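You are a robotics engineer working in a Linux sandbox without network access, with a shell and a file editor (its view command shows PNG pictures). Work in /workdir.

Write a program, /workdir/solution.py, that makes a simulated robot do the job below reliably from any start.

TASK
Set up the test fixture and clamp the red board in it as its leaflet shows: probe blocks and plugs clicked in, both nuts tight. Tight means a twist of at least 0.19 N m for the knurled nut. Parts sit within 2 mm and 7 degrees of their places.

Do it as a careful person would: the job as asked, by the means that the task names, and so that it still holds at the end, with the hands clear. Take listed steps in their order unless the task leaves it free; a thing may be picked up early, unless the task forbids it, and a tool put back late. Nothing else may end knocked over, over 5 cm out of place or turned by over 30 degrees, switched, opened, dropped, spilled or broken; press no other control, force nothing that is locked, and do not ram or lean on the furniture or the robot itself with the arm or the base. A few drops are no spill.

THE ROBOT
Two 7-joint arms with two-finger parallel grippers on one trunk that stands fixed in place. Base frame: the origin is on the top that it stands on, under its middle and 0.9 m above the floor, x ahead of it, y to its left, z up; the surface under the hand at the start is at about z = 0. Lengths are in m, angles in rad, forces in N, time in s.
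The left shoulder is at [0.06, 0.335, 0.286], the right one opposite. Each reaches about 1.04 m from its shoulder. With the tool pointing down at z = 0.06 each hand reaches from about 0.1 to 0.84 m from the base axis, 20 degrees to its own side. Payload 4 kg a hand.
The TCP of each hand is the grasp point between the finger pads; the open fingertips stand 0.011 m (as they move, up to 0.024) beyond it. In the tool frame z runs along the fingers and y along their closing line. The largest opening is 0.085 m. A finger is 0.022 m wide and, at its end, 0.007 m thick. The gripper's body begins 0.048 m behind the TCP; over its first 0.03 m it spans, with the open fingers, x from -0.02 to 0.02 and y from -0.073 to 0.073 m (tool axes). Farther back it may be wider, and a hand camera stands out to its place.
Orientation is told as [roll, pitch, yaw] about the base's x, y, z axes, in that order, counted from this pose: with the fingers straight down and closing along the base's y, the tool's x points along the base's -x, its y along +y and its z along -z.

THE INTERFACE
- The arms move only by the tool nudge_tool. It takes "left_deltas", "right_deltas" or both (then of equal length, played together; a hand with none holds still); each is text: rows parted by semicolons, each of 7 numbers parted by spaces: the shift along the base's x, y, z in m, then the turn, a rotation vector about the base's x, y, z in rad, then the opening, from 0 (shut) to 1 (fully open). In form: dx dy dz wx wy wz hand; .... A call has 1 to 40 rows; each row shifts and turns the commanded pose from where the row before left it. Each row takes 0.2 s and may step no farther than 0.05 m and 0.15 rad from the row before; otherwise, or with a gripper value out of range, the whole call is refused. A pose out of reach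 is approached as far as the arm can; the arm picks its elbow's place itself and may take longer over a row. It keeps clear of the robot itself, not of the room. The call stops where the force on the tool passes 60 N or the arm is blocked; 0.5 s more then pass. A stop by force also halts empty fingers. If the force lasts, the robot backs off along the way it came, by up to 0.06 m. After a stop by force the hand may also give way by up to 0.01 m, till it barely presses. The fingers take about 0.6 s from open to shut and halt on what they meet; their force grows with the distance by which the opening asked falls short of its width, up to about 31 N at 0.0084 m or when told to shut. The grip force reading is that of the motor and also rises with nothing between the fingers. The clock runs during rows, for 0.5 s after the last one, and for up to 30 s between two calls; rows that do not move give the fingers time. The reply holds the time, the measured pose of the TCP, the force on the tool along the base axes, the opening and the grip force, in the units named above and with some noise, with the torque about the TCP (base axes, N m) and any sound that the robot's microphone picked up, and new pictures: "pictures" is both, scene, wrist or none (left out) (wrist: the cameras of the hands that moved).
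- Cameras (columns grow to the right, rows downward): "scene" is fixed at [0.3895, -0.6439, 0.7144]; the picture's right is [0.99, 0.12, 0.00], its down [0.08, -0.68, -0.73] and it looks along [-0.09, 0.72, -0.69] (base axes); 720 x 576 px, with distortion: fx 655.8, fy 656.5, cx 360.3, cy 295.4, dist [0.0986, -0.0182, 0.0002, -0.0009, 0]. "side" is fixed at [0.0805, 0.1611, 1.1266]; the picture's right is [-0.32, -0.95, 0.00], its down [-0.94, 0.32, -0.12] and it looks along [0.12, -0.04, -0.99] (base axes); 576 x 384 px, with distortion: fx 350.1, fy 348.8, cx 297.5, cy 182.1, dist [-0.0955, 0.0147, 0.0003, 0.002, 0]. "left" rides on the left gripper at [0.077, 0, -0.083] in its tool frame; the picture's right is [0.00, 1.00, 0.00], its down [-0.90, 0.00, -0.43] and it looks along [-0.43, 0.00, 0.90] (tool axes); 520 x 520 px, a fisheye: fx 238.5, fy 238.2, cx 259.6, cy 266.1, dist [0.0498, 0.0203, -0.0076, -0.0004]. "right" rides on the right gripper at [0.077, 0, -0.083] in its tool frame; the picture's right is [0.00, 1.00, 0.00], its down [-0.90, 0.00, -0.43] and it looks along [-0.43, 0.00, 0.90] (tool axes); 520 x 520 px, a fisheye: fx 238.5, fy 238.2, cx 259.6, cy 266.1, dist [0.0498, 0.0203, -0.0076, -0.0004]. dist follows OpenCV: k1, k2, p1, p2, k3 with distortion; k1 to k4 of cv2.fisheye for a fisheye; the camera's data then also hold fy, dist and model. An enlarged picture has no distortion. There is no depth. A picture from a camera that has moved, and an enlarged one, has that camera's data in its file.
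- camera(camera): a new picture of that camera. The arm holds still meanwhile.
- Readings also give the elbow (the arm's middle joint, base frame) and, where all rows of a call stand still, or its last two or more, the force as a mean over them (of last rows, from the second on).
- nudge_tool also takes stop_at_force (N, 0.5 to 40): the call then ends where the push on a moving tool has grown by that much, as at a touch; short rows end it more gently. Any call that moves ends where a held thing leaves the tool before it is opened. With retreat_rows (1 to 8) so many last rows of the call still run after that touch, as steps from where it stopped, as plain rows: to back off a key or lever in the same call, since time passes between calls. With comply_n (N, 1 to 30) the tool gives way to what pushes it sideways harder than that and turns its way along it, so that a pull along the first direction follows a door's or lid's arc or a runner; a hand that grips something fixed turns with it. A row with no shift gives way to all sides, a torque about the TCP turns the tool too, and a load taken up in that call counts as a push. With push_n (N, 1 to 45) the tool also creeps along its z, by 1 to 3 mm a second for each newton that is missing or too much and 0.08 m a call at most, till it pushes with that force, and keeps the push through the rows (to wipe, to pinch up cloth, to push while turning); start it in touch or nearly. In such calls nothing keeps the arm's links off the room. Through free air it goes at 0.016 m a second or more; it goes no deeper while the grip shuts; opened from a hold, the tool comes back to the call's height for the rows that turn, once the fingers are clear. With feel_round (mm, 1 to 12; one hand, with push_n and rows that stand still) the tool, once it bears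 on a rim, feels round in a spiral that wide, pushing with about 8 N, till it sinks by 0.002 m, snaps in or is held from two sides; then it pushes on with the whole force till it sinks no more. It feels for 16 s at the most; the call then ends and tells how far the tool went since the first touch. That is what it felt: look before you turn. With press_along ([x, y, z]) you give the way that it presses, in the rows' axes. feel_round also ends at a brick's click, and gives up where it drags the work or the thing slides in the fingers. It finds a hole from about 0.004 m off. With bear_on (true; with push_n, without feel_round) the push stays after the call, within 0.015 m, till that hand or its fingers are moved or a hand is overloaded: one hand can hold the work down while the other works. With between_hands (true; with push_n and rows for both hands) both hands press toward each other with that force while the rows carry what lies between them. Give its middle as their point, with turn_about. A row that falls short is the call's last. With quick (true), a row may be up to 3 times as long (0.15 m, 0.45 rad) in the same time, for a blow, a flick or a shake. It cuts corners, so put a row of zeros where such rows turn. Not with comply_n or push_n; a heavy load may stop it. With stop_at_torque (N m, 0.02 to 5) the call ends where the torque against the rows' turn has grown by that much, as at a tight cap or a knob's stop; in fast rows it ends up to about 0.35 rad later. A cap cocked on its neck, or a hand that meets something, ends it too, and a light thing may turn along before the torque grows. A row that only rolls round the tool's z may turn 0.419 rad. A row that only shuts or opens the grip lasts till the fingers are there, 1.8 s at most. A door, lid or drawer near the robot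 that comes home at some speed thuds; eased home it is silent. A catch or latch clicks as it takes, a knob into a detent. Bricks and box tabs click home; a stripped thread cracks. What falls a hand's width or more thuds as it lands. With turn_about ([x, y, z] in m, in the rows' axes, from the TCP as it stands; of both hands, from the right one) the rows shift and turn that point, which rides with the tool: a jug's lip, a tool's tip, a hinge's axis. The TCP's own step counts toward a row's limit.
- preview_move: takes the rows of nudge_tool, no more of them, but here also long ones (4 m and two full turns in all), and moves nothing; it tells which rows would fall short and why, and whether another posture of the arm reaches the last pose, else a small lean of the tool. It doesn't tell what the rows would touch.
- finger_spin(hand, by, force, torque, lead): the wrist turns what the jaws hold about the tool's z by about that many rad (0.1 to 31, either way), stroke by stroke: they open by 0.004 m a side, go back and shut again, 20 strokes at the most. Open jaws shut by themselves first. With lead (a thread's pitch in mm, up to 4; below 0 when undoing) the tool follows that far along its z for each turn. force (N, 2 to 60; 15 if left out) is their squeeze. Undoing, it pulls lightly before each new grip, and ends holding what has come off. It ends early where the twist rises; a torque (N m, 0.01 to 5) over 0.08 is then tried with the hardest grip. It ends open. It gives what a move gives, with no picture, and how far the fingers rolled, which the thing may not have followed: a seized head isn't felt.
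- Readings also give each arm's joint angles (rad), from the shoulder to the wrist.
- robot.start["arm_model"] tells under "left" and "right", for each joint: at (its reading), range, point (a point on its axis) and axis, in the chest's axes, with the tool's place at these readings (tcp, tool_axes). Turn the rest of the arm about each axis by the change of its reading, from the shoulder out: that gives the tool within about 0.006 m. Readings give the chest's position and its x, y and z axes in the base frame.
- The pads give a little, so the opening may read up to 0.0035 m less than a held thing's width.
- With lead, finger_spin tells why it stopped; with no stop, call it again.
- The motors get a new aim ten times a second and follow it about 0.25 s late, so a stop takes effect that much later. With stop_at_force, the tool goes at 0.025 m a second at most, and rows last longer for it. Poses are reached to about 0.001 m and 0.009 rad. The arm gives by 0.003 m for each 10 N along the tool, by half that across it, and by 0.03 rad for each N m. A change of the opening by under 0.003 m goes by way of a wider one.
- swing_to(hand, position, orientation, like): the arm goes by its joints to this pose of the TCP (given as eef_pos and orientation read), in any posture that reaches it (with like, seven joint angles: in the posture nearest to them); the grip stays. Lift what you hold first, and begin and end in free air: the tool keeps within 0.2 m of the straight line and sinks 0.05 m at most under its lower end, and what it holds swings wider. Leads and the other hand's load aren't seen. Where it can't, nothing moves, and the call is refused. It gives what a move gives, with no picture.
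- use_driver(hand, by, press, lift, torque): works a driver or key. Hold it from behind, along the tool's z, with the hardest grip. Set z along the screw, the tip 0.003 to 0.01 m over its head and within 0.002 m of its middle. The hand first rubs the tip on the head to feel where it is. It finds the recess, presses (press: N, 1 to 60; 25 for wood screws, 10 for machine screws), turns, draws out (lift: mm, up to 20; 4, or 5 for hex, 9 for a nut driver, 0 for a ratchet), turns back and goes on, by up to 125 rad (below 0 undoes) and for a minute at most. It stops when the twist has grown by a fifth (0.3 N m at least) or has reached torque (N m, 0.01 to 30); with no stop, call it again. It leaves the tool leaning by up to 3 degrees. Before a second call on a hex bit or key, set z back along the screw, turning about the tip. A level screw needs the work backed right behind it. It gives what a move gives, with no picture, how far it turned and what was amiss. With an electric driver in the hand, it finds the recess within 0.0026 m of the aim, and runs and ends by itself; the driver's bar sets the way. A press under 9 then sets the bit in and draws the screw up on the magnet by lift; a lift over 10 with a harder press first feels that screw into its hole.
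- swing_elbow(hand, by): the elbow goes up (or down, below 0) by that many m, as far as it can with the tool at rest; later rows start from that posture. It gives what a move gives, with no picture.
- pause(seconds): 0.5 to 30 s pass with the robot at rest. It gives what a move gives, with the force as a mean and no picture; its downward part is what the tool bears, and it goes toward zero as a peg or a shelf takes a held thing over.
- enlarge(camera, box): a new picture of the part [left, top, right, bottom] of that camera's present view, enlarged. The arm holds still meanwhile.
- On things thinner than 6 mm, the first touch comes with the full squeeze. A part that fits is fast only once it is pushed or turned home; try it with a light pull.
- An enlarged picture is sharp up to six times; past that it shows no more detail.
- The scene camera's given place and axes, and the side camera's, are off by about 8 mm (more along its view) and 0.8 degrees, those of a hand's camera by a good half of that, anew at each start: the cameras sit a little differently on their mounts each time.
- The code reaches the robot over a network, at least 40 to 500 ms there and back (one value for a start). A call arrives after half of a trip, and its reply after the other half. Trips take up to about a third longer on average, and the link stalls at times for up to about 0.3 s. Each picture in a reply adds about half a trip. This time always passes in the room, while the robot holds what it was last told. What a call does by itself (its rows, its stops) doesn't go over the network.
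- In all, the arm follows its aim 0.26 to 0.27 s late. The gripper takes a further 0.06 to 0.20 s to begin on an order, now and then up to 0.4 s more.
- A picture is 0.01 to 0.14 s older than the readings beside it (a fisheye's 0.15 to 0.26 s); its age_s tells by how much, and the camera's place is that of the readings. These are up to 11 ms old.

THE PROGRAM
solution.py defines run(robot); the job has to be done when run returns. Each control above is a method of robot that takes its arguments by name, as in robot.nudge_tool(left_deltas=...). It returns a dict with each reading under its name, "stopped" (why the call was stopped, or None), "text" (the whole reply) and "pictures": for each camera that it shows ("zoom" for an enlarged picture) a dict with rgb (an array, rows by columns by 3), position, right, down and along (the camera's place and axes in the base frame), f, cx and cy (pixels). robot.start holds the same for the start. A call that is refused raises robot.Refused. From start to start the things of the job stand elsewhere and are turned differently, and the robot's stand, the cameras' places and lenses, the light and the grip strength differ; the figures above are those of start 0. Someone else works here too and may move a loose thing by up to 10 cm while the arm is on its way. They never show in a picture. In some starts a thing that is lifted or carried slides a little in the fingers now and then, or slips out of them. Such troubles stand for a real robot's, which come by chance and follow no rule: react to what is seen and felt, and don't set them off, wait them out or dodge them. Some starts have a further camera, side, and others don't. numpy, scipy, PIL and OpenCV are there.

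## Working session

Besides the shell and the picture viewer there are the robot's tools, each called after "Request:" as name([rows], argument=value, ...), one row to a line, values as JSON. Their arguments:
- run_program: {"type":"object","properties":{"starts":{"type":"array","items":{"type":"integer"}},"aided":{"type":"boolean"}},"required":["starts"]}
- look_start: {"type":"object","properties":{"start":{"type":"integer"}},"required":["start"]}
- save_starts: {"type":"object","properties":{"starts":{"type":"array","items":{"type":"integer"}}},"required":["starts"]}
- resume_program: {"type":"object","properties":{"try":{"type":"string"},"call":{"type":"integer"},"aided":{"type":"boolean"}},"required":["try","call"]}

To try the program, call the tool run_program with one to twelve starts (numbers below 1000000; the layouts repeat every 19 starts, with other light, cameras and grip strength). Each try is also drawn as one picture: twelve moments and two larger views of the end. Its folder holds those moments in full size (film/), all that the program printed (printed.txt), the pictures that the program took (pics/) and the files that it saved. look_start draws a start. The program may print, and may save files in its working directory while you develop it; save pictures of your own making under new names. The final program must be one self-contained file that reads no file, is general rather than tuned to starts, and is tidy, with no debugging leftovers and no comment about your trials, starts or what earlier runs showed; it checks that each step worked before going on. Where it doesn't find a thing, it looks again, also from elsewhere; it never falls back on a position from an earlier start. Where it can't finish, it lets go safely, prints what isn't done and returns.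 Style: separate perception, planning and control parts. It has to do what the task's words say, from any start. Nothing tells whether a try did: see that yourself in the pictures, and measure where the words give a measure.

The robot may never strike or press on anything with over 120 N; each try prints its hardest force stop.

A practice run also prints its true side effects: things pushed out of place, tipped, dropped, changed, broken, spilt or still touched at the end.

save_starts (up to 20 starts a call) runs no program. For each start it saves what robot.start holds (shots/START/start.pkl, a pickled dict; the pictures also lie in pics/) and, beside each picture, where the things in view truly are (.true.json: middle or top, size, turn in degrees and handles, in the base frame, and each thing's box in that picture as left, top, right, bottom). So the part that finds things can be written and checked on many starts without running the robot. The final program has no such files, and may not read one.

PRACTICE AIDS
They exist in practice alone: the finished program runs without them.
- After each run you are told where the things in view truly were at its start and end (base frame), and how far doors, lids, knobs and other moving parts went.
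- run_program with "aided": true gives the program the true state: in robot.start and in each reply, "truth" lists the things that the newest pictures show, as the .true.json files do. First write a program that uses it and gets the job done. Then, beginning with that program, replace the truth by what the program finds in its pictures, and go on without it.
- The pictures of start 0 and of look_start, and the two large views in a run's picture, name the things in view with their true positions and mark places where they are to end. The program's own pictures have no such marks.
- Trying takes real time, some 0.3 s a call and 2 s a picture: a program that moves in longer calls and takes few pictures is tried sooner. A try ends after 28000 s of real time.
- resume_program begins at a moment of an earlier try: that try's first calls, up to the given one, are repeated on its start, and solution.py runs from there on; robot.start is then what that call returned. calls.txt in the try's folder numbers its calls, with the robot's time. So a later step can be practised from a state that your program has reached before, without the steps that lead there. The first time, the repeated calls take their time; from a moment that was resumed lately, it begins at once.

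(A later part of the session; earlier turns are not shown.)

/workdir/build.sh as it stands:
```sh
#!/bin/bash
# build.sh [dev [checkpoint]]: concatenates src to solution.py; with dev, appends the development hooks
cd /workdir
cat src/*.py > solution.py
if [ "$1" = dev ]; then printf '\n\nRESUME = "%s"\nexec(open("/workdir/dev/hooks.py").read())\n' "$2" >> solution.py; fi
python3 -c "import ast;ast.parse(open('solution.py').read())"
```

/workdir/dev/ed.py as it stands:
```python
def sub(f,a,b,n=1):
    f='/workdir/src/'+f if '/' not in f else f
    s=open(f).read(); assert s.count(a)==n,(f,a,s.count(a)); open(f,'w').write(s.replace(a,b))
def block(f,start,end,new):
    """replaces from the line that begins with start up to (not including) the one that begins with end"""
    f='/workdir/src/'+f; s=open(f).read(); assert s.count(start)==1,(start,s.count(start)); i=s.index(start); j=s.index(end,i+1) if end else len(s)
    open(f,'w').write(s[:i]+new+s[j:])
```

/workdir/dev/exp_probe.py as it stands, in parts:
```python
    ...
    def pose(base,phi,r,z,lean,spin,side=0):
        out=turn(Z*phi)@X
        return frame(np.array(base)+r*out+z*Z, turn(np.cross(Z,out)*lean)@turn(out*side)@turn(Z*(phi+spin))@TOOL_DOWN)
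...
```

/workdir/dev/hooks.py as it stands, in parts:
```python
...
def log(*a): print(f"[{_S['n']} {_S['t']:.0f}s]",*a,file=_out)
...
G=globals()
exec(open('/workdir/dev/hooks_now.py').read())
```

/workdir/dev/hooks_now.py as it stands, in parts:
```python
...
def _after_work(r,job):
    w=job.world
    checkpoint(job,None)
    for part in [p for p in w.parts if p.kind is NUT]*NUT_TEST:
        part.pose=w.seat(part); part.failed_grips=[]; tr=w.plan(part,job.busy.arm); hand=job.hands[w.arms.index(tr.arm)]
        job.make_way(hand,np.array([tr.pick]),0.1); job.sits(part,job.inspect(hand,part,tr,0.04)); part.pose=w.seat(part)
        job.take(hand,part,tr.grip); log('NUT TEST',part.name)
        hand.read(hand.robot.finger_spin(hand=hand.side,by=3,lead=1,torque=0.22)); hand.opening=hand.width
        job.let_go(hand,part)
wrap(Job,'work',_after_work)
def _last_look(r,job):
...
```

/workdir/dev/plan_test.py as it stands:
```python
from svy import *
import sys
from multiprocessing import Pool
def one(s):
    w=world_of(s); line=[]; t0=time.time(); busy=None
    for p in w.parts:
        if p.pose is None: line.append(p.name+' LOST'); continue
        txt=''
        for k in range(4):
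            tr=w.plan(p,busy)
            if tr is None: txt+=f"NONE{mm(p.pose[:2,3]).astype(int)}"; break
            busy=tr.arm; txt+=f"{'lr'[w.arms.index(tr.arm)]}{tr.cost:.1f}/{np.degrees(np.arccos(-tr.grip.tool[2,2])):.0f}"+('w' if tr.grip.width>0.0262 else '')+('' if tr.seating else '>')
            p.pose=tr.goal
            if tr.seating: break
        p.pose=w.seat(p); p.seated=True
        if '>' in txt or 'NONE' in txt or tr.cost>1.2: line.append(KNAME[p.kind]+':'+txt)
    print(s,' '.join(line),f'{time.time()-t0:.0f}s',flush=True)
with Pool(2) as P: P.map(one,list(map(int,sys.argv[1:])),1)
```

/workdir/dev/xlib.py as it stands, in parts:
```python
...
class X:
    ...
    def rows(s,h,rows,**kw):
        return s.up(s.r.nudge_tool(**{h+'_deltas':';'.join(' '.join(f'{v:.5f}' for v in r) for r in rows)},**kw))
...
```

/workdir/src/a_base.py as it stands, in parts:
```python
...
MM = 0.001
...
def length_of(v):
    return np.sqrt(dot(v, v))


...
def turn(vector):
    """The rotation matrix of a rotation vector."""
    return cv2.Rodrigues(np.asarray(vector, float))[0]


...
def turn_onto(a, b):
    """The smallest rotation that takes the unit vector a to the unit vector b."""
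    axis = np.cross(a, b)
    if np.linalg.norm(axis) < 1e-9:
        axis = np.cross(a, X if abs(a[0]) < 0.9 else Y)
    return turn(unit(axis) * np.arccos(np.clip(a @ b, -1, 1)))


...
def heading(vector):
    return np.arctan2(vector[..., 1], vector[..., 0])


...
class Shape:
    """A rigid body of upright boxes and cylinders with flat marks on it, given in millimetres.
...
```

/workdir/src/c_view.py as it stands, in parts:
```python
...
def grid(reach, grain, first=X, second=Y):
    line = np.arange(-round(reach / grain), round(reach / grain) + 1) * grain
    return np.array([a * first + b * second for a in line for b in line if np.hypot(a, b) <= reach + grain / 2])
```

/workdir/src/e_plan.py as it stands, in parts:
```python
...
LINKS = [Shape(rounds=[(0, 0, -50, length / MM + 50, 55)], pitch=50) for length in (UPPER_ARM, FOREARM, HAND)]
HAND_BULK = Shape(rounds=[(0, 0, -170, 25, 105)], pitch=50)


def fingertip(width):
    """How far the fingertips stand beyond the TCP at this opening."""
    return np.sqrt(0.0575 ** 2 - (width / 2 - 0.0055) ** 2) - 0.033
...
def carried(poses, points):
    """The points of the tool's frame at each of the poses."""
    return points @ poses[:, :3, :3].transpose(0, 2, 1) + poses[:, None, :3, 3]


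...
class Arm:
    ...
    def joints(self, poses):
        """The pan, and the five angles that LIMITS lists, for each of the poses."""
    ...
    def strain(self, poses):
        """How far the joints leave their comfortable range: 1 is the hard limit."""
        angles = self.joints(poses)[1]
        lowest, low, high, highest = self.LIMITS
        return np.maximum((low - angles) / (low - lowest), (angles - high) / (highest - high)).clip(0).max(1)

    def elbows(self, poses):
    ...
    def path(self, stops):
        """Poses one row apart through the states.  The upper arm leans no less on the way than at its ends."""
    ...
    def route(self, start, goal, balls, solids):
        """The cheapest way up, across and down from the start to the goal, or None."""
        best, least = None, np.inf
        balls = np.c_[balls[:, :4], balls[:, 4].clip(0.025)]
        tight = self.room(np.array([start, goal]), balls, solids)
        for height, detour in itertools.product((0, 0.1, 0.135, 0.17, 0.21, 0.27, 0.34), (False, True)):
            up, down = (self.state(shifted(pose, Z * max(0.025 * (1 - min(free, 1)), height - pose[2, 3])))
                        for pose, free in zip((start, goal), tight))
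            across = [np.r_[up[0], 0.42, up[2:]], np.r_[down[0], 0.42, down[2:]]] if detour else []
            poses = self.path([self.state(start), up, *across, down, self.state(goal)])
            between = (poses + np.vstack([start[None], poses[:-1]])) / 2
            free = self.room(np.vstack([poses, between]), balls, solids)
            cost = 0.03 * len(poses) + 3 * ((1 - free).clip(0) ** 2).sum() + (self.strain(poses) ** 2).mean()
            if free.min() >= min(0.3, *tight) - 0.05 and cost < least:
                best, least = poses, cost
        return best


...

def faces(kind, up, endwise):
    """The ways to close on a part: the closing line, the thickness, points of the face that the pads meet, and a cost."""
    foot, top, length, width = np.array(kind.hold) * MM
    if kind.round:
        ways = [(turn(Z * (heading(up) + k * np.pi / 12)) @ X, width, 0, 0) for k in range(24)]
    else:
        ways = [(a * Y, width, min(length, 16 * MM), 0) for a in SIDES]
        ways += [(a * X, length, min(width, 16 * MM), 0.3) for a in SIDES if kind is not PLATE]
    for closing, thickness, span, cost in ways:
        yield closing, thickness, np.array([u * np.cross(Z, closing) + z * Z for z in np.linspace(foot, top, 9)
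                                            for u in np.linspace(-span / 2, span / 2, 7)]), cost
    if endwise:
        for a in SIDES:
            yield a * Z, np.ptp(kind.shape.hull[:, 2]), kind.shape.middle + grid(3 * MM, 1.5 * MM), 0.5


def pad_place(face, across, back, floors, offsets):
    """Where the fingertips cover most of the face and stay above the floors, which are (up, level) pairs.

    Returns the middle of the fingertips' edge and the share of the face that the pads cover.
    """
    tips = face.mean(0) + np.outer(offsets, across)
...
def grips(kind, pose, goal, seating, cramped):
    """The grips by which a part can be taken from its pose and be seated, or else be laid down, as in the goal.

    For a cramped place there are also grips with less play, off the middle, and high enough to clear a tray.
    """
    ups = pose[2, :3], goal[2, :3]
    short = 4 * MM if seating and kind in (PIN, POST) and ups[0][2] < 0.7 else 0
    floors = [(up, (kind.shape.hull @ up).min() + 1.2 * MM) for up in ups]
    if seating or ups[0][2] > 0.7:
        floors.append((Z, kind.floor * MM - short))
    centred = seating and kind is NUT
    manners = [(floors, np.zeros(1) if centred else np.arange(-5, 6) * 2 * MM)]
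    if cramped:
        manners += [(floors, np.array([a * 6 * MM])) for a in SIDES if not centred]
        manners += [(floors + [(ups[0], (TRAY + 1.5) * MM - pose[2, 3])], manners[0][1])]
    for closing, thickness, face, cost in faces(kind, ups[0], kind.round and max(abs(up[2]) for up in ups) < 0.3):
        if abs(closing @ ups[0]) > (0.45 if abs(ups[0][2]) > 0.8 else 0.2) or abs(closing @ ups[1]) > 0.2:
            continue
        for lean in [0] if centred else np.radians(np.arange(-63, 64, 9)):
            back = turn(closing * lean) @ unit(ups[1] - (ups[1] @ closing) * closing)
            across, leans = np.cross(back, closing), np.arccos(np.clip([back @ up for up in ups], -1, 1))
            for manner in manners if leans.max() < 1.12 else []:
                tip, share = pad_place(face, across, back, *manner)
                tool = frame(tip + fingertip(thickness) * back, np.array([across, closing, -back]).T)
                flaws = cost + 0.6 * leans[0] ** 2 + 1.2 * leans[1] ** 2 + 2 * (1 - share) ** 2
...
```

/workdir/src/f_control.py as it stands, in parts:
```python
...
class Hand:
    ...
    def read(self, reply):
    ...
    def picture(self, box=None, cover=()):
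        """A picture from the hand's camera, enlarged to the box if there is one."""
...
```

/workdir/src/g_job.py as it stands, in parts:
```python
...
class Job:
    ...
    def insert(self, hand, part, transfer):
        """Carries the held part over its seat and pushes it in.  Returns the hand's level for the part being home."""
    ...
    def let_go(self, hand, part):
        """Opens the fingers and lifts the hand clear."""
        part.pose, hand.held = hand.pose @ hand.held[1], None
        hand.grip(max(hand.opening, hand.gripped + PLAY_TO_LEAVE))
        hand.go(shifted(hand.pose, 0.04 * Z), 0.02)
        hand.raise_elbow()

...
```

```bash
cd /workdir && cat src/c_view.py
```

```text
# ======================================================================================================================
# Perception: pictures, and fitting shapes to their edges
# ======================================================================================================================

def bench_white(rgb):
    """The colour of the bench, which is the largest bright thing in a wide picture."""
    pixels = rgb[::3, ::3].reshape(-1, 3).astype(np.float32)
    brightness = pixels.sum(1)
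    low, high = np.percentile(brightness, [75, 92])
    return np.median(pixels[(brightness >= low) & (brightness <= high)], axis=0)


class View:
    """A picture with its camera.

    mount corrects the camera's given pose, cover lists the (shape, pose) pairs that may stand in front of things,
    white is the colour in which this camera shows the bench, and filled marks the pixels that hold something.
    """

    def __init__(self, picture, mount=np.eye(4), cover=(), white=None, filled=None):
        left, _, right = np.linalg.svd(np.array([picture[k] for k in ("right", "down", "along")]).T)
        self.given = frame(picture["position"], left @ right)
        self.pose = self.given @ mount
        self.focal = np.array([picture["f"], picture.get("fy", picture["f"])])
        self.centre = np.array([picture["cx"], picture["cy"]])
        self.fisheye = np.array(picture["dist"], float) if picture.get("model") == "fisheye" else None
        self.rgb = picture["rgb"]
        self.cover = list(cover)
        self.white = bench_white(self.rgb) if white is None else white
        self.filled = np.ones(self.rgb.shape[:2], np.uint8) if filled is None else filled.astype(np.uint8)
        if self.fisheye is not None:
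            self.filled = cv2.circle(0 * self.filled, self.centre.astype(int), int(0.55 * len(self.rgb)), 1, -1)
        self._tensors = {}

    @property
    def eye(self):
        return self.pose[:3, 3]

    def project(self, points):
        local = (points - self.eye) @ self.pose[:3, :3]
        if self.fisheye is None:
            return local[..., :2] / np.maximum(local[..., 2:], 1e-3) * self.focal + self.centre
        off = length_of(local[..., :2])[..., None] + 1e-12
        angle = np.arctan2(off, local[..., 2:])
        bent = angle * np.polyval([*self.fisheye[::-1], 1], np.minimum(angle, 1.5) ** 2)
        return local[..., :2] / off * bent * self.focal + self.centre

    def rays(self, pixels):
        flat = (np.asarray(pixels, float) - self.centre) / self.focal
        if self.fisheye is None:
            return unit(np.concatenate([flat, np.ones_like(flat[..., :1])], -1)) @ self.pose[:3, :3].T
        angles = np.linspace(0, 1.5, 300)
        angle = np.interp(np.linalg.norm(flat, axis=-1, keepdims=True),
                          angles * np.polyval([*self.fisheye[::-1], 1], angles ** 2), angles)
        return np.concatenate([unit(flat) * np.sin(angle), np.cos(angle)], -1) @ self.pose[:3, :3].T

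    def on_level(self, pixels, level):
        rays = self.rays(pixels)
        return self.eye + rays * ((level - self.eye[2]) / np.minimum(rays[..., 2:], -1e-3))

    def pixel_size(self, point):
        return np.linalg.norm(point - self.eye) / self.focal[0]

    def shows(self, points, margin=0.5 * MM):
        """Which points are inside the picture and not covered."""
        pixels = self.project(points)
        inside = (pixels > 3) & (pixels < np.array(self.rgb.shape[1::-1]) - 4)
        shown = inside[..., 0] & inside[..., 1]
        shown[shown] = self.filled[tuple(pixels[shown].astype(int).T[::-1])] > 0
        for shape, pose in self.cover:
            back = inverse(pose)
            shown[shown] = ~shape.hides(apply(back, points[shown]), apply(back, self.eye), margin)
        return shown

    def behind(self, shape, pose):
        """This view with one more thing that may stand in front."""
        view = copy.copy(self)
        view.cover = self.cover + [(shape, pose)]
        return view

    def around(self, point, radius):
        """The part of this view that shows a ball, with no more cover than may hide some of it."""
        ball = point + radius * np.array(list(itertools.product(np.linspace(-1, 1, 5), repeat=3)))
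        pixels, size = self.project(ball), np.array(self.rgb.shape[1::-1])
        low = np.clip(pixels.min(0), 0, size - 16).astype(int)
        high = np.clip(pixels.max(0), low + 16, size).astype(int)
        part, window = copy.copy(self), np.s_[low[1]:high[1], low[0]:high[0]]
        part.rgb, part.filled, part.centre, part._tensors = self.rgb[window], self.filled[window], self.centre - low, {}
        part.cover = [(shape, pose) for shape, pose in self.cover
                      if shape.hides(apply(inverse(pose), ball), apply(inverse(pose), self.eye), radius / 4).any()]
        return part

    def sample(self, image, pixels):
        flat = pixels.reshape(-1, pixels.shape[-2], 2).astype(np.float32, copy=False)
        values = cv2.remap(image, flat, None, cv2.INTER_LINEAR, borderMode=cv2.BORDER_REPLICATE)
        return values.reshape(*pixels.shape[:-1], *image.shape[2:])

    def colours(self, points):
        """Hue, saturation and brightness at the points, with the bench as white."""
        rgb = self.sample(cv2.blur(self.rgb, (3, 3)), self.project(points)) / self.white
        return cv2.cvtColor(rgb.reshape(-1, 1, 3).astype(np.float32), cv2.COLOR_RGB2HSV).reshape(rgb.shape)

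    def tensor(self, blur):
        """Products of the colour gradients (xx, xy, yy) at this blur, and the contrast that counts as an edge."""
        if blur not in self._tensors:
            image = cv2.GaussianBlur(np.log(self.rgb.astype(np.float32) + 25), (0, 0), blur)
            gx, gy = (cv2.Sobel(image, -1, *order, scale=blur / 8) for order in ((1, 0), (0, 1)))
            products = np.dstack([dot(gx, gx), dot(gx, gy), dot(gy, gy)]) / 3
            noise = np.sqrt(np.percentile(products[::4, ::4, 0] + products[::4, ::4, 2], 30))
            self._tensors[blur] = products, max(0.008, 2.8 * noise)
        return self._tensors[blur]

    def contrast(self, pixels, normals, blur):
        """The contrast across the normals at the pixels, in units of what counts as an edge."""
        products, threshold = self.tensor(blur)
        xx, xy, yy = np.moveaxis(self.sample(products, pixels), -1, 0)
        u, v = np.moveaxis(normals.astype(np.float32), -1, 0)
        across = np.maximum(xx * u * u + 2 * xy * u * v + yy * v * v, 0)
        return np.maximum(np.sqrt(across) - np.sqrt(np.maximum(xx + yy - across, 0)), 0) / threshold


class Outline:
    """The points of a shape's edges that a view shows, with the picture's edges that lie beside them."""

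    def __init__(self, view, shape, pose):
        points, tangents = shape.edges(apply(inverse(pose), view.eye))
        shown = view.shows(apply(pose, points))
        self.view, self.points, self.share = view, points[shown], shown.mean()
        self.pixels = view.project(apply(pose, self.points))
        along = unit(view.project(apply(pose, self.points + 1e-4 * tangents[shown])) - self.pixels)
        self.normals = along[:, ::-1] * [1, -1]

    def probe(self, reach):
        """Finds the picture's edges within reach (in pixels) of each point: their offsets and their weights."""
        blur = 1.0 if reach < 14 else 2.0
        steps = np.arange(-np.ceil(reach / blur) - 1, np.ceil(reach / blur) + 2) * blur
        profile = self.view.contrast(self.pixels[:, None] + steps[:, None] * self.normals[:, None],
                                     self.normals[:, None], blur)
        before, here, after = profile[:, :-2], profile[:, 1:-1], profile[:, 2:]
        summits = 0.5 * (after - before) / np.maximum(2 * here - before - after, 1e-6)
        self.offsets = steps[1:-1] + blur * summits.clip(-1, 1)
        self.weights = np.where((here > before) & (here >= after), here ** 2 / (1 + here ** 2), 0)
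        self.strengths = self.weights * (1 + 0.3 * np.log1p(here))

    def moved(self, pose):
        return dot(self.view.project(apply(pose, self.points)) - self.pixels, self.normals)

    def pull(self, pose, spread):
        """For each point, how far the picture's edges pull it along its normal, and how firmly."""
        misses = self.offsets - self.moved(pose)[:, None]
        shares = self.strengths * np.exp(-0.5 * (misses / spread) ** 2)
        total = shares.sum(1)
        return (shares * misses).sum(1) / (total + 1e-9), total / (total + 0.2)

    def support(self, spread):
        return (self.weights * np.exp(-0.5 * (self.offsets / spread) ** 2)).max(1)


@dataclass
class Fit:
    """A fitted pose, the share of the shape's edges that the pictures bear out, and how many points were in view."""
    pose: np.ndarray
    score: float = 0.0
    count: int = 0


def outlines(views, shape, pose):
    return [o for o in (Outline(view, shape, pose) for view in views) if len(o.points) >= 8]


def nudged(shape, pose, step):
    """The pose shifted by step[:3] and turned about the shape's middle by step[3:]."""
    middle, rotation = apply(pose, shape.middle), turn(step[3:])
    return frame(middle + step[:3] + rotation @ (pose[:3, 3] - middle), rotation @ pose[:3, :3])


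def rate(views, shape, pose):
    supports = [np.zeros(0)]
    for outline in outlines(views, shape, pose):
        spread = max(0.9, 0.3 * MM / outline.view.pixel_size(apply(pose, shape.middle)))
        outline.probe(min(13.0, 3 * spread))
        supports.append(outline.support(spread))
    supports = np.concatenate(supports)
    return Fit(pose, supports.sum() / (len(supports) + 5), len(supports))


def refine(views, shape, pose, freedom, reach=2 * MM, axes=np.eye(3)):
    """Fits the shape to the edges in the views, starting within reach of the pose.

    freedom gives the likely size of its shifts along, and of its turns about, the three axes.
    """
    basis = np.kron(np.eye(2), axes) * freedom
    step, start = np.zeros(6), pose
    for size in (reach / 2, reach / 5, 0.15 * MM):
        found = outlines(views, shape, pose)
        spreads, slopes = [], []
        trials = [nudged(shape, start, basis @ (step + 0.01 * e)) for e in np.eye(6)]
        for outline in found:
            spreads.append(max(0.8, size / outline.view.pixel_size(apply(pose, shape.middle))))
            outline.probe(3 * spreads[-1])
            slopes.append(np.array([outline.moved(trial) / 0.01 for trial in trials]).T)
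        for _ in range(4):
            normal, right = np.eye(6), -step
            for outline, spread, slope in zip(found, spreads, slopes):
                pull, firmness = outline.pull(pose, spread)
                weighted = slope.T * firmness * min(1, 40 / len(pull)) / spread ** 2
                normal, right = normal + weighted @ slope, right + weighted @ pull
            step = step + np.linalg.solve(normal, right)
            pose = nudged(shape, start, basis @ step)
    return rate(views, shape, pose)


def slide(views, shape, pose, steps, grain):
    """Scores the pose shifted by each of the steps, which are about grain apart."""
    total, count = np.zeros(len(steps)), 5
    for outline in outlines(views, shape, pose):
        middle = apply(pose, shape.middle)
        every = max(1, len(outline.points) // 50)
        blur = min((1.0, 2.0, 4.0), key=lambda b: abs(b - 0.5 * grain / outline.view.pixel_size(middle)))
        if grain > 5 * MM:
            pixels = outline.view.project(apply(pose, outline.points[::every]) + steps[:, None])
        else:
            moves = outline.view.project(middle + steps) - outline.view.project(middle)
            pixels = outline.pixels[::every].astype(np.float32) + moves[:, None].astype(np.float32)
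        contrast = outline.view.contrast(pixels, outline.normals[::every], blur)
        contrast *= outline.view.sample(outline.view.filled, pixels)
        total += (contrast ** 2 / (2 + contrast ** 2)).sum(1)
        count += contrast.shape[1]
    return total / count


def grid(reach, grain, first=X, second=Y):
    line = np.arange(-round(reach / grain), round(reach / grain) + 1) * grain
    return np.array([a * first + b * second for a in line for b in line if np.hypot(a, b) <= reach + grain / 2])
```

```bash
cd /workdir && cat src/d_find.py src/d_search.py
```

```text
# ======================================================================================================================
# Perception: measuring the fixture and the parts
# ======================================================================================================================

LIKELY, SURE = 0.27, 0.5


class Chart:
    """A grid of places on the bench between two corners: its rows follow x and its columns y."""

    def __init__(self, low, high, pitch):
        self.low, self.high, self.pitch = np.array(low[:2]), np.array(high[:2]), pitch
        self.shape = tuple(((self.high - self.low) / pitch).astype(int) + 1)

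    def places(self, cells, level=0.0):
        flat = self.low + np.asarray(cells) * self.pitch
        return np.concatenate([flat, np.full_like(flat[..., :1], level)], -1)

    def points(self, level=0.0):
        return self.places(np.moveaxis(np.indices(self.shape), 0, -1), level)

    def raised(self, image, eye, level):
        """An image of the chart as seen from the eye, redrawn for things at this level."""
        scale, foot = eye[2] / (eye[2] - level), (eye[:2] - self.low) / self.pitch
        warp = np.c_[scale * np.eye(2), (1 - scale) * foot[::-1]]
        return cv2.warpAffine(image, warp, self.shape[::-1], flags=cv2.INTER_LINEAR | cv2.WARP_INVERSE_MAP)


def matches(hsv, colour):
    hue, tolerance, *limits = COLOURS[colour]
    within = (hsv[..., 1:] >= limits[::2]) & (hsv[..., 1:] <= limits[1::2])
    return within.all(-1) & (np.abs((hsv[..., 0] - hue + 180) % 360 - 180) <= tolerance)


def spot_fixture(views):
    """The fixture's rough pose, from the colours of its deck and its ledge, and how well they match."""
    chart = Chart((0, -0.7), (0.8, 0.95), 5 * MM)
    patch = Chart((-0.14, -0.14), (0.1401, 0.1401), chart.pitch).points()
    best = Fit(np.eye(4))
    for view in views:
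        points = chart.points(0.03)
        hsv, shown = view.colours(points), view.shows(points)
        deck, ledge = ((matches(hsv, colour) & shown).astype(np.float32) for colour in ("deck", "ledge"))
        for yaw in np.radians(np.arange(0, 360, 6)):
            x, y, _ = np.moveaxis(patch @ turn(yaw * Z), -1, 0)
            on_deck, on_ledge = (abs(x) < 0.107) & (abs(y - 0.018) < 0.058), (abs(x) < 0.11) & (abs(y + 0.063) < 0.022)
            score = (cv2.filter2D(deck, -1, (on_deck - 0.5 * ~on_deck) / on_deck.sum())
                     + cv2.filter2D(ledge, -1, on_ledge / on_ledge.sum())) / 2
            if score.max() > best.score:
                best = Fit(frame(chart.places(np.unravel_index(score.argmax(), score.shape)), turn(yaw * Z)), score.max())
    return best


def around(shape, pose, margin):
    """The corners of a level box that holds the shape with this margin."""
    points = apply(pose, shape.hull)
    return np.array(list(itertools.product(*zip(points.min(0) - margin * (X + Y), points.max(0) + margin * (X + Y)))))


def sought(views, shape, pose, steps, grain, yaws=(0,)):
    """The pose, turned by one of the yaws and shifted by one of the steps, in which the shape matches the views best."""
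    poses = [nudged(shape, pose, np.r_[0, 0, 0, 0, 0, yaw]) for yaw in yaws]
    scores = np.array([slide(views, shape, turned, steps, grain) for turned in poses])
    best, step = np.unravel_index(scores.argmax(), scores.shape)
    return shifted(poses[best], steps[step])


def overhead(wide, tiles, chart):
    """One view, as of a camera that looks straight down on the chart, from the enlarged tiles of a wide picture.

    Each tile has its own exposure, which is matched to that of the wide picture.
    """
    eye, size = wide.eye, chart.shape[::-1]
    total, weights = np.zeros((*chart.shape, 3), np.float32), np.zeros(chart.shape, np.float32)
    corners = np.array([(0.2, 0.2), (0.2, 0.8), (0.8, 0.8), (0.8, 0.2)], np.float32) * len(wide.rgb)
    spots = np.moveaxis(np.mgrid[10:len(wide.rgb):8, 10:len(wide.rgb):8], 0, -1).astype(float)
    ramp = np.minimum(np.arange(len(wide.rgb)), np.arange(len(wide.rgb))[::-1]).clip(0, 25).astype(np.float32)
    for tile in tiles:
        own, seen = tile.sample(tile.rgb, spots) + 1.0, wide.sample(wide.rgb, wide.project(eye + tile.rays(spots))) + 1.0
        bright = (seen.min(-1) >= np.percentile(seen.min(-1), 60)) & (seen.max(-1) > 0.4 * wide.white.max())
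        gain = np.median((seen / own)[bright], axis=0) if bright.any() else np.ones(3)
        cells = (tile.on_level(corners, 0)[:, :2] - chart.low) / chart.pitch
        warp = cv2.getPerspectiveTransform(corners, cells[:, ::-1].astype(np.float32))
        weight = cv2.warpPerspective(np.minimum.outer(ramp, ramp), warp, size)
        total += cv2.warpPerspective(tile.rgb * gain.astype(np.float32), warp, size) * weight[..., None]
        weights += weight
    cy, cx = (eye[:2] - chart.low) / chart.pitch
    picture = {"position": eye, "right": Y, "down": X, "along": -Z, "f": eye[2] / chart.pitch, "cx": cx, "cy": cy,
               "rgb": (total / (weights[..., None] + 1e-6)).clip(0, 255).astype(np.uint8)}
    return View(picture, cover=wide.cover, white=wide.white, filled=weights > 4)


def fit_fixture(views, pose, reach):
    """The fixture's pose on the bench: near the given one or, if it fits much better there, anywhere within reach."""
    freedom = np.array([0.002, 0.002, 0.12 * MM, 0.0005, 0.0005, 0.004 + reach])
    near = refine(views, FIXTURE, pose, freedom, 3 * MM)
    if near.score > SURE + 0.1:
        return near
    far = refine(views, FIXTURE, sought(views, FIXTURE, pose, grid(reach, reach / 8), reach / 8), freedom, 3 * MM)
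    return far if far.score > near.score + 0.08 else near


def calibrate(groups, fixture):
    """From one group of views of the fixture for each camera: how the cameras sit on their mounts, the fixture's pose,
    and how many of the views showed it."""
    def unpack(values):
        mounts = [frame(v[:3] * 4 * MM, turn(v[3:] * 0.007)) for v in values[3:].reshape(-1, 6)]
        return mounts, frame(fixture[:3, 3] * [1, 1, 0] + [*values[:2] * 0.02, 0], turn(Z * values[2] * 0.1) @ fixture[:3, :3])

    def misses(values):
        mounts, pose = unpack(values)
        return np.concatenate([values] + [o.moved(o.view.pose @ inverse(o.view.given @ mounts[k]) @ pose) * weight
                                          for k, o, weight in seen])

    values = np.zeros(3 + 6 * len(groups))
    for reach in (20 * MM, 6 * MM):
        (mounts, pose), seen = unpack(values), []
        for k, view in [(k, view) for k, group in enumerate(groups) for view in group]:
            view.pose = view.given @ mounts[k]
            start = sought([view], FIXTURE, pose, grid(reach, reach / 8), reach / 8, np.arange(-2, 3) * reach)
            fit = refine([view], FIXTURE, start, np.array([0.005, 0.005, 0.005, 0.01, 0.01, 0.03]), 4 * MM)
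            if fit.score > 0.5 and fit.count > 0.4 * len(FIXTURE.points):
                outline = Outline(view, FIXTURE, fit.pose)
                seen.append((k, outline, view.pixel_size(pose[:3, 3]) / (0.3 * MM) * np.sqrt(6 / len(outline.points))))
        values = least_squares(misses, values, loss="soft_l1", f_scale=2).x
    return (*unpack(values), len(seen))


def fit_loose(views, kind, pose, reach):
    """The pose of a loose part, starting within reach of the given one.  It is taken to lie flat if that fits as well."""
    shape, spin = kind.shape, 0 if kind.round else 0.1
    start = sought(views, shape, pose, grid(reach, 1 * MM), 1 * MM) if reach else pose
    if kind.large:
        start = refine(views, shape, start, np.array([0.005, 0.005, 0.008, 0.15, 0.15, 0.1]), 8 * MM).pose
    free = refine(views, shape, start, np.array([0.003, 0.003, 0.003, 0.1, 0.1, spin]), 2.5 * MM, pose[:3, :3])
    up = free.pose[2, :3]
    rest = unit(up * [1, 1, 0]) if kind.round and abs(up[2]) < 0.7 else np.sign(up) * (np.abs(up) == np.abs(up).max())
    flat = shape.resting(free.pose[:3, :3] @ turn_onto(rest, up), *apply(free.pose, shape.middle)[:2])
    if gap(flat, free.pose)[0] < 4 * MM:
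        flat = refine(views, shape, flat, np.array([0.002, 0.002, 0.001, 0, 0, 0.05 if rest[2] < 0.7 else spin]), 1.5 * MM)
        if flat.score > free.score - 0.08:
            return Fit(shape.resting(flat.pose[:3, :3], *apply(flat.pose, shape.middle)[:2]), flat.score, flat.count)
    return free


def colour_share(views, kind, colour, pose):
    """How much of a part at this pose has the colour."""
    foot, top, length, width = np.array(kind.hold) * MM
    inside = np.array(list(itertools.product((-0.28, 0, 0.28), repeat=3)))
    points = inside * [0.17, 0.09, 0] if kind is BOARD else kind.core + inside * [length, width, top - foot]
    points = apply(pose, points)
    found = [matches(view.colours(points), colour)[view.shows(points)] for view in views]
    return np.concatenate([[False], *found]).mean()


def placings(views, kind, rotation, seed, grain, count):
    """The (score, pose) pairs, well apart, in which a part with this rotation matches the views best near the seed."""
    pose = frame(seed - rotation @ kind.core, rotation)
    level = apply(pose, kind.shape.hull)[:, 2].min()
    levels = (0, TRAY * MM) if level < 0.02 else (0, level - 3 * MM, level + 3 * MM)
    flat = grid(7 * grain, grain)
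    steps = np.vstack([flat + (other - level) * Z for other in levels])
    scores = slide(views[:3], kind.shape, pose, steps, grain) * (1 - 0.1 * (length_of(steps[:, :2]) / (7 * grain)) ** 2)
    for _ in range(count):
        best = scores.argmax()
        yield scores[best], shifted(pose, steps[best])
        scores[length_of(steps[:, :2] - steps[best, :2]) < 3 * grain] = 0


def recognise(views, kind, colour, seed):
    """The best fit of a part near the seed, in any of the ways in which it can lie.  Its colour counts in its score."""
    grain, spin = (3 * MM, np.pi / 24) if kind.large else (1.6 * MM, np.pi / 10)
    best = Fit(np.eye(4))
    for way in ("standing", "lying", "leaning"):
        if way == "leaning":
            rotations = [pose[:3, :3] @ turn(0.25 * side * axis) for side in SIDES for axis in (X, Y) if best.score > 0.2
                         for pose in (best.pose, best.pose @ frame(rotation=turn(np.pi * Z)))[:1 + (kind.yaws == 1)]]
        else:
            rotations = [turn(yaw * Z) @ rest for rest in (kind.rests if way == "lying" else [np.eye(3)])
                         for yaw in np.arange(0, 6.28 / (kind.yaws if abs(rest[2, 2]) > 0.5 else 1), spin)]
        trials = [trial for rotation in rotations
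                  for trial in placings(views, kind, rotation, seed, grain, 3 if len(rotations) < 3 else 1)]
        for score, pose in sorted(trials, key=lambda trial: -trial[0])[:3]:
            share = 0.5 + 0.5 * min(1, colour_share(views, kind, colour, pose) / 0.6)
            if 1.4 * score * share > max(best.score, LIKELY):
                fit = fit_loose(views, kind, pose, 0)
                best = max(best, Fit(fit.pose, fit.score * share, fit.count), key=lambda f: f.score)
        if best.score > (SURE if way == "standing" else (SURE + LIKELY) / 2):
            break
    return best


def confirm(views, kind, colour, pose):
    """The fit of a part in close views, where it is thought to have this pose.

    It may lie the other way round.  The score is nil if the last view shows that it has gone.
    """
    best = fit_loose(views, kind, pose, 8 * MM)
    if best.score < SURE:
        best = max(best, recognise(views, kind, colour, apply(pose, kind.core)), key=lambda fit: fit.score)
    core, level = apply(best.pose, kind.core), apply(best.pose, kind.shape.hull)[:, 2].min()
    for axis in {BOARD: [Z], PLATE: [], SLEEVE: []}.get(kind, [X, Y]):
        flipped = kind.shape.resting(best.pose[:3, :3] @ turn(np.pi * axis), 0, 0, level)
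        other = fit_loose(views, kind, shifted(flipped, (core - apply(flipped, kind.core)) * [1, 1, 0]), 0)
        if other.score > best.score + 0.03:
            best = other
    latest = refine(views[-1:], kind.shape, best.pose, np.array([0.001, 0.001, 0, 0, 0, 0]), 2.5 * MM)
    if latest.score < LIKELY or COLOURS[colour][2] > 0.2 and colour_share(views[-1:], kind, colour, best.pose) < 0.2:
        best.score = 0.0
    return best


def fit_held(view, kind, pose, tool):
    """The pose of a held part, which is thought to have this one.  It can have shifted or turned between the pads.

    One view hardly tells how far it is along the line of sight: a large shift is rather taken for a slide downward.
    """
    def merit(fit):
        moved = apply(fit.pose, kind.core) - apply(pose, kind.core)
        doubt = min(0.2, 60 * length_of(moved[:2])) + 12 * abs(moved[2]) + 1.2 * gap(fit.pose, pose)[1]
        return fit.score * min(fit.count, near.count) * (1 - doubt)

    level = unit(tool[:3, 1] * [1, 1, 0])
    axes = np.array([np.cross(level, Z), level, Z]).T
    freedom = np.array([0.002, 0.001, 0.0001, 0.003, 0.03 if kind.large else 0.008, 0.004])
    near = refine([view], kind.shape, pose, freedom, 2.5 * MM, axes)
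    if near.score > SURE + 0.05 and gap(near.pose, pose)[0] < 2 * MM:
        return near
    swings = [frame(tool[:3, 3], turn(level * swing)) @ shifted(pose, -tool[:3, 3]) for swing in np.arange(-3, 4) * 0.1]
    slides = np.outer(np.arange(-12, 13) * MM, axes[:, 0]), np.outer(np.arange(16) * MM, -Z)
    starts = [sought([view], kind.shape, swung, steps, 1 * MM) for swung in swings for steps in slides]
    return max(near, *(refine([view], kind.shape, start, freedom, 2.5 * MM, axes) for start in starts), key=merit)


def fit_seated(views, kind, seat):
    """The fit of a part that is to be in its seat.  It keeps the seat's height: standing too high shows as standing beside."""
    return refine(views, kind.shape, seat, np.array([0.001, 0.001, 0, 0.003, 0.003, 0 if kind.round else 0.005]), 2.5 * MM)


# ======================================================================================================================
# Perception: searching the bench
# ======================================================================================================================

def find_furnishings(views, middle, fixture):
    """The things that stand round the fixture, as (shape, pose) pairs."""
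    found = [(FIXTURE, fixture)]
    for shape, place, stance, reach in FURNISHINGS:
        start, steps = frame(apply(middle, place), stance), grid(reach, 0.006)
        steps = steps[distance_from(found, apply(start, shape.middle) + steps) > 0.4 * np.ptp(shape.hull, axis=0)[:2].min()]
        start = sought(views, shape, start, steps, 0.006, np.arange(-9, 10) * 0.05 if shape is not SPOOL else [0])
        fit = refine(views, shape, start, np.array([0.01, 0.01, 0.001, 0.002, 0.01, 0.05]), 0.01)
        if fit.score > LIKELY:
            found.append((shape, fit.pose))
    return found[1:] + [(LEAFLET_STAND, pose) for shape, pose in found if shape is LEAFLET]


# The order of the search: large and plainly coloured things first, so that their details are not taken for parts.
FAMILIES = [[(BOARD, "red")], [(PLATE, "dark")], [(PLUG, "purple")], [(BLOCK, "red")], [(BLOCK, "blue")],
            [(BLOCK, "orange")], [(BLOCK, "yellow"), (NUT, "yellow")], [(SLEEVE, "black")],
            [(PIN, "steel"), (POST, "white")], [(PLUG, "white")]]


def patchiness(mask, blur):
    """How much each place of the mask is the middle of a patch of this size, rather than of a line or a wide field."""
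    smooth = cv2.GaussianBlur(mask, (0, 0), blur)
    xx, xy, yy = (cv2.Sobel(smooth, -1, *order, scale=-blur ** 2 / 4) for order in ((2, 0), (1, 1), (0, 2)))
    return (xx + yy - np.hypot(xx - yy, 2 * xy)).clip(0)


@dataclass
class Sighting:
    belief: float
    sort: tuple
    pose: np.ndarray


class Search:
    """Overhead views of a chart, searched for parts among the known things.  At the doubts none was found before."""

    LEVELS = np.array([6, 12, 18, 24, 30, 37, 44, 52, 62, 75, 90]) * MM

    def __init__(self, views, chart, known, doubts):
        self.views, self.chart = views, Chart(chart.low, chart.high, 3 * chart.pitch)
        self.known, self.doubts = list(known), doubts
        self.layers, points, rough = [], self.chart.points(), self.chart.points()[::3, ::3]
        for view in views:
            view.cover += [(shape, pose) for shape, pose in known if shape is LEAFLET_STAND]
            weight = np.clip((0.72 - np.linalg.norm(rough - view.eye, axis=-1)) / 0.25, 0, 1) * view.shows(rough, 2 * MM)
            weight = cv2.erode(cv2.resize(weight.astype(np.float32), self.chart.shape[::-1]), np.ones((5, 5)))
            grey = cv2.GaussianBlur(np.log(view.rgb.mean(2, dtype=np.float32) + 25), (0, 0), 1.2)
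            sharp = np.clip((np.abs(cv2.Laplacian(grey, -1)) - 0.003) / 0.005, 0, 1)
            hsv = view.colours(points)
            bench = cv2.blur(matches(hsv, "pale").astype(np.float32), (21, 21))
            self.layers.append((view.eye, hsv, cv2.blur(sharp, (3, 3))[::3, ::3].copy(), bench, weight))
            view.cover += known

    def seeds(self, colour, size):
        """The (vote, point) pairs, best first, at which the views agree on a patch of this colour and about this radius.

        Pale things are told from the pale bench by their sharp edges, and the plate's dark handle by the pane round it.
        """
        window = np.ones([2 * int(size / self.chart.pitch) + 1] * 2)
        totals = np.zeros((len(self.LEVELS), *self.chart.shape, 2), np.float32)
        for eye, hsv, sharp, bench, weight in self.layers:
            mask = matches(hsv, colour).astype(np.float32)
            if colour == "pale":
                mask = np.maximum(sharp * cv2.erode(mask, np.ones((3, 3))), mask * (bench < 0.4))
            else:
                mask = cv2.morphologyEx(mask, cv2.MORPH_CLOSE, window[:len(window) // 2, :len(window) // 2])
            patches = patchiness(mask * (weight > 0), 0.75 * size / self.chart.pitch)
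            ground = cv2.blur(matches(hsv, "pane").astype(np.float32), (31, 31)) if colour == "dark" else bench
            layer = np.dstack([patches * (0.3 + 0.7 * ground) * weight, weight])
            for total, level in zip(totals, self.LEVELS):
                total += self.chart.raised(layer, eye, level)
        votes = totals[..., 0] / (totals[..., 1] + 0.5) * (1 - 5 * self.LEVELS[:, None, None])
        best, levels = votes.max(0), self.LEVELS[votes.argmax(0)]
        peaks = zip(*np.nonzero((best >= cv2.dilate(best, window)) & (best > 0.012)))
        return [(best[cell], self.chart.places(cell, levels[cell])) for cell in sorted(peaks, key=lambda cell: -best[cell])]

    def nearest(self, point, radius):
        """The views that show the point best, cut down to its surroundings."""
        views = [view for view in self.views if view.shows(point + 8 * MM * Z + grid(0.01, 0.01)).mean() > 0.6]
        return [view.around(point, radius) for view in sorted(views, key=lambda view: np.linalg.norm(view.eye - point))[:4]]

    def credit(self, fit, kind):
        """How far a fit is believed: less if it is mostly hidden, not upright, sunk in, afloat, or in doubt."""
        core, hull = apply(fit.pose, kind.core), apply(fit.pose, kind.shape.hull)
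        support = min(hull[:, 2].min(), distance_from(self.known, hull).min())
        flaws = (0.04 * (tilt(fit.pose) > 0.1) + 0.08 * (support < -3.5 * MM) + 0.2 * (support > 6 * MM)
                 + 0.1 * sum(length_of(core - doubt) < 0.012 for doubt in self.doubts))
        return (fit.score * min(1, fit.count / len(kind.shape.points)) - flaws) * (distance_from(self.known, core) > 1 * MM)

    def is_free(self, seed):
        return distance_from([thing for thing in self.known if thing[0] not in (LARGE_TRAY, SMALL_TRAY)], seed) > 4 * MM

    def sight(self, family, count):
        """Sightings of a family of look-alikes at the best seeds, until so many are found."""
        kind, colour = family[0]
        size = {BOARD: 0.04, PLATE: 0.018, PLUG: 0.015, BLOCK: 0.012}.get(kind, 0.009)
        seeds = self.seeds("pale" if colour in ("steel", "white") else colour, size)
        likely, sure, least_vote = 0, 0, 0
        for vote, seed in itertools.islice(((vote, seed) for vote, seed in seeds if self.is_free(seed)), 7 + 3 * count):
            if sure >= count or likely >= count and vote < 0.5 * least_vote:
                break
            views = self.nearest(seed, 0.025 + kind.shape.reach)
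            fit, sort = max(((recognise(views, *sort, seed), sort) for sort in family), key=lambda pair: pair[0].score)
            belief = self.credit(fit, sort[0])
            if belief > LIKELY:
                yield Sighting(belief, sort, fit.pose)
                likely, sure, least_vote = likely + 1, sure + (belief > SURE), vote
                self.known += [(sort[0].shape, fit.pose)] * int(belief > (LIKELY + SURE) / 2)

    def find(self, wanted):
        """Sightings of the wanted parts, best first."""
        sightings = []
        for family in FAMILIES:
            count = sum(part.sort in family for part in wanted)
            if count:
                sightings += self.sight(family, count)
        return sorted(sightings, key=lambda sighting: -sighting.belief)
```

```bash
cd /workdir && cat > /tmp/e1.py <<'EOF'
import sys; sys.path.insert(0,'/workdir/dev')
from ed import *
f='e_plan.py'
sub(f,'''HAND_BULK = Shape(rounds=[(0, 0, -170, 25, 105)], pitch=50)
''','''HAND_BULK = Shape(rounds=[(0, 0, -170, 25, 105)], pitch=50)
# The robot refuses to bring these balls, which fill the fully open gripper, into the columns of its trunk and arms.
GUARD = np.array([(0, 43, 1, 15), (0, -43, 1, 15), (0, 58, -45, 17), (0, -58, -45, 17), (0, 0, -88, 52)]) * MM
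COLUMNS = np.array([(0, 0, 45), (65, 333, 53), (65, -333, 53)]) * MM
''')
sub(f,'''        """How far the joints leave their comfortable range: 1 is the hard limit."""
        angles = self.joints(poses)[1]
        lowest, low, high, highest = self.LIMITS
        return np.maximum((low - angles) / (low - lowest), (angles - high) / (highest - high)).clip(0).max(1)
''','''        """How far the joints leave their comfortable range, or the gripper nears the robot's body: 1 is the limit."""
        angles = self.joints(poses)[1]
        lowest, low, high, highest = self.LIMITS
        gaps = length_of(carried(poses, GUARD[:, :3])[..., None, :2] - COLUMNS[:, :2]) - COLUMNS[:, 2] - GUARD[:, 3:]
        return np.c_[(low - angles) / (low - lowest), (angles - high) / (highest - high),
                     1.4 - 100 * gaps.min((1, 2))].clip(0).max(1)
''')
sub(f,'''(0, 0.1, 0.135, 0.17, 0.21, 0.27, 0.34)''','''(0, 0.1, 0.135, 0.17, 0.21, 0.27, 0.32)''')
sub(f,'''max(0.025 * (1 - min(free, 1)), height - pose[2, 3])''','''max(0.025 * np.clip(1 - free, 0, 1), height - pose[2, 3])''')
sub(f,'''def faces(kind, up, endwise):
    """The ways to close on a part: the closing line, the thickness, points of the face that the pads meet, and a cost."""
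''','''def faces(kind, up, endwise, askew):
    """The ways to close on a part: the closing line, the thickness, points of the face that the pads meet, and a cost.

    endwise adds the ends of a lying part, and askew the ways across its corners.
    """
''')
sub(f,'''            yield a * Z, np.ptp(kind.shape.hull[:, 2]), kind.shape.middle + grid(3 * MM, 1.5 * MM), 0.5
''','''            yield a * Z, np.ptp(kind.shape.hull[:, 2]), kind.shape.middle + grid(3 * MM, 1.5 * MM), 0.5
    if askew and not kind.large:
        for k in range(24):
            closing = turn(up * k * np.pi / 12) @ turn_onto(Z, up) @ X
            spread = (kind.shape.hull - kind.core) @ closing
            middle = kind.core + closing * (spread.min() + spread.max()) / 2
            yield closing, np.ptp(spread), middle + grid(3 * MM, 1.5 * MM, np.cross(up, closing), up), 1.5
''')
sub(f,'''    For a cramped place there are also grips with less play, off the middle, and high enough to clear a tray.
''','''    For a cramped place there are also grips with less play, off the middle, high enough to clear a tray, and askew.
''')
sub(f,'''    for closing, thickness, face, cost in faces(kind, ups[0], kind.round and max(abs(up[2]) for up in ups) < 0.3):
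''','''    endwise = kind.round and max(abs(up[2]) for up in ups) < 0.3
    for closing, thickness, face, cost in faces(kind, ups[0], endwise, cramped and not seating):
''')
EOF
python3 /tmp/e1.py && ./build.sh && cat dev/lib.py && cd dev && OMP_NUM_THREADS=1 timeout 560 python3 plan_test.py 8 1 16 10 4 15 18 6
```

```text
"""loads the src files into one namespace (development only)"""
import glob,sys
sys.path[:0]=['/workdir/dev','/workdir']
for _f in sorted(glob.glob('/workdir/src/*.py')): exec(compile(open(_f).read(),_f,'exec'))
1 block:l3.1/36 23s
8 block:l3.3/45w>l0.2/0 post:l1.6/45 25s
16 block:l2.0/36w nut:r0.3/18>r0.1/0 14s
4 block:r1.5/27 12s
10 block:l1.9/27w board:l1.4/27 plug:r1.3/18w>l0.6/9 27s
15 nut:l0.3/18>r0.1/0 nut:r0.3/18>r0.1/0 plug:r1.6/27 15s
6 pin:l2.5/45 11s
18 board:l1.7/27w>l0.8/9w nut:l0.2/9>r1.3/0 plug:l1.8/18w 29s
```

```bash
cd /workdir && python3 - <<'EOF'
s=open('dev/hooks_now.py').read()
a=s.index("        hand.read(hand.robot.finger_spin(hand=hand.side,by=3")
b=s.index("        job.let_go(hand,part)\nwrap(Job,'work'")
s=s[:a]+'''        def nut_yaw():
            hand.picture(); T=_S['spy'].truth
            if not T: return None
            T=T['things'] if isinstance(T,dict) else T
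            t=min(T,key=lambda t:np.linalg.norm(t['centre']-hand.pose[:3,3])); return t['yaw']
        h0=heading(hand.pose[:3,0]); rows=[]
        for k in range(14):
            r=hand.read(hand.robot.nudge_tool(**{hand.side+'_deltas':f"0 0 0 0 0 {-0.02*(k>0)} 0; 0 0 0 0 0 0 0; 0 0 0 0 0 0 0; 0 0 0 0 0 0 0"}))
            tq=r[hand.side+'_torque'][2]; y=nut_yaw(); rows.append(f"{np.degrees(heading(hand.pose[:3,0])-h0):.1f}/{tq:.2f}/{y}")
            if abs(tq)>0.36: break
        log('NUT ROLL',' '.join(rows),'F',r[hand.side+'_contact_force'],r[hand.side+'_gripper_force'])
'''+s[b:]
open('dev/hooks_now.py','w').write(s)
EOF
cp -r src bak/src_020 && ./build.sh dev
```

```text
(no output)
```

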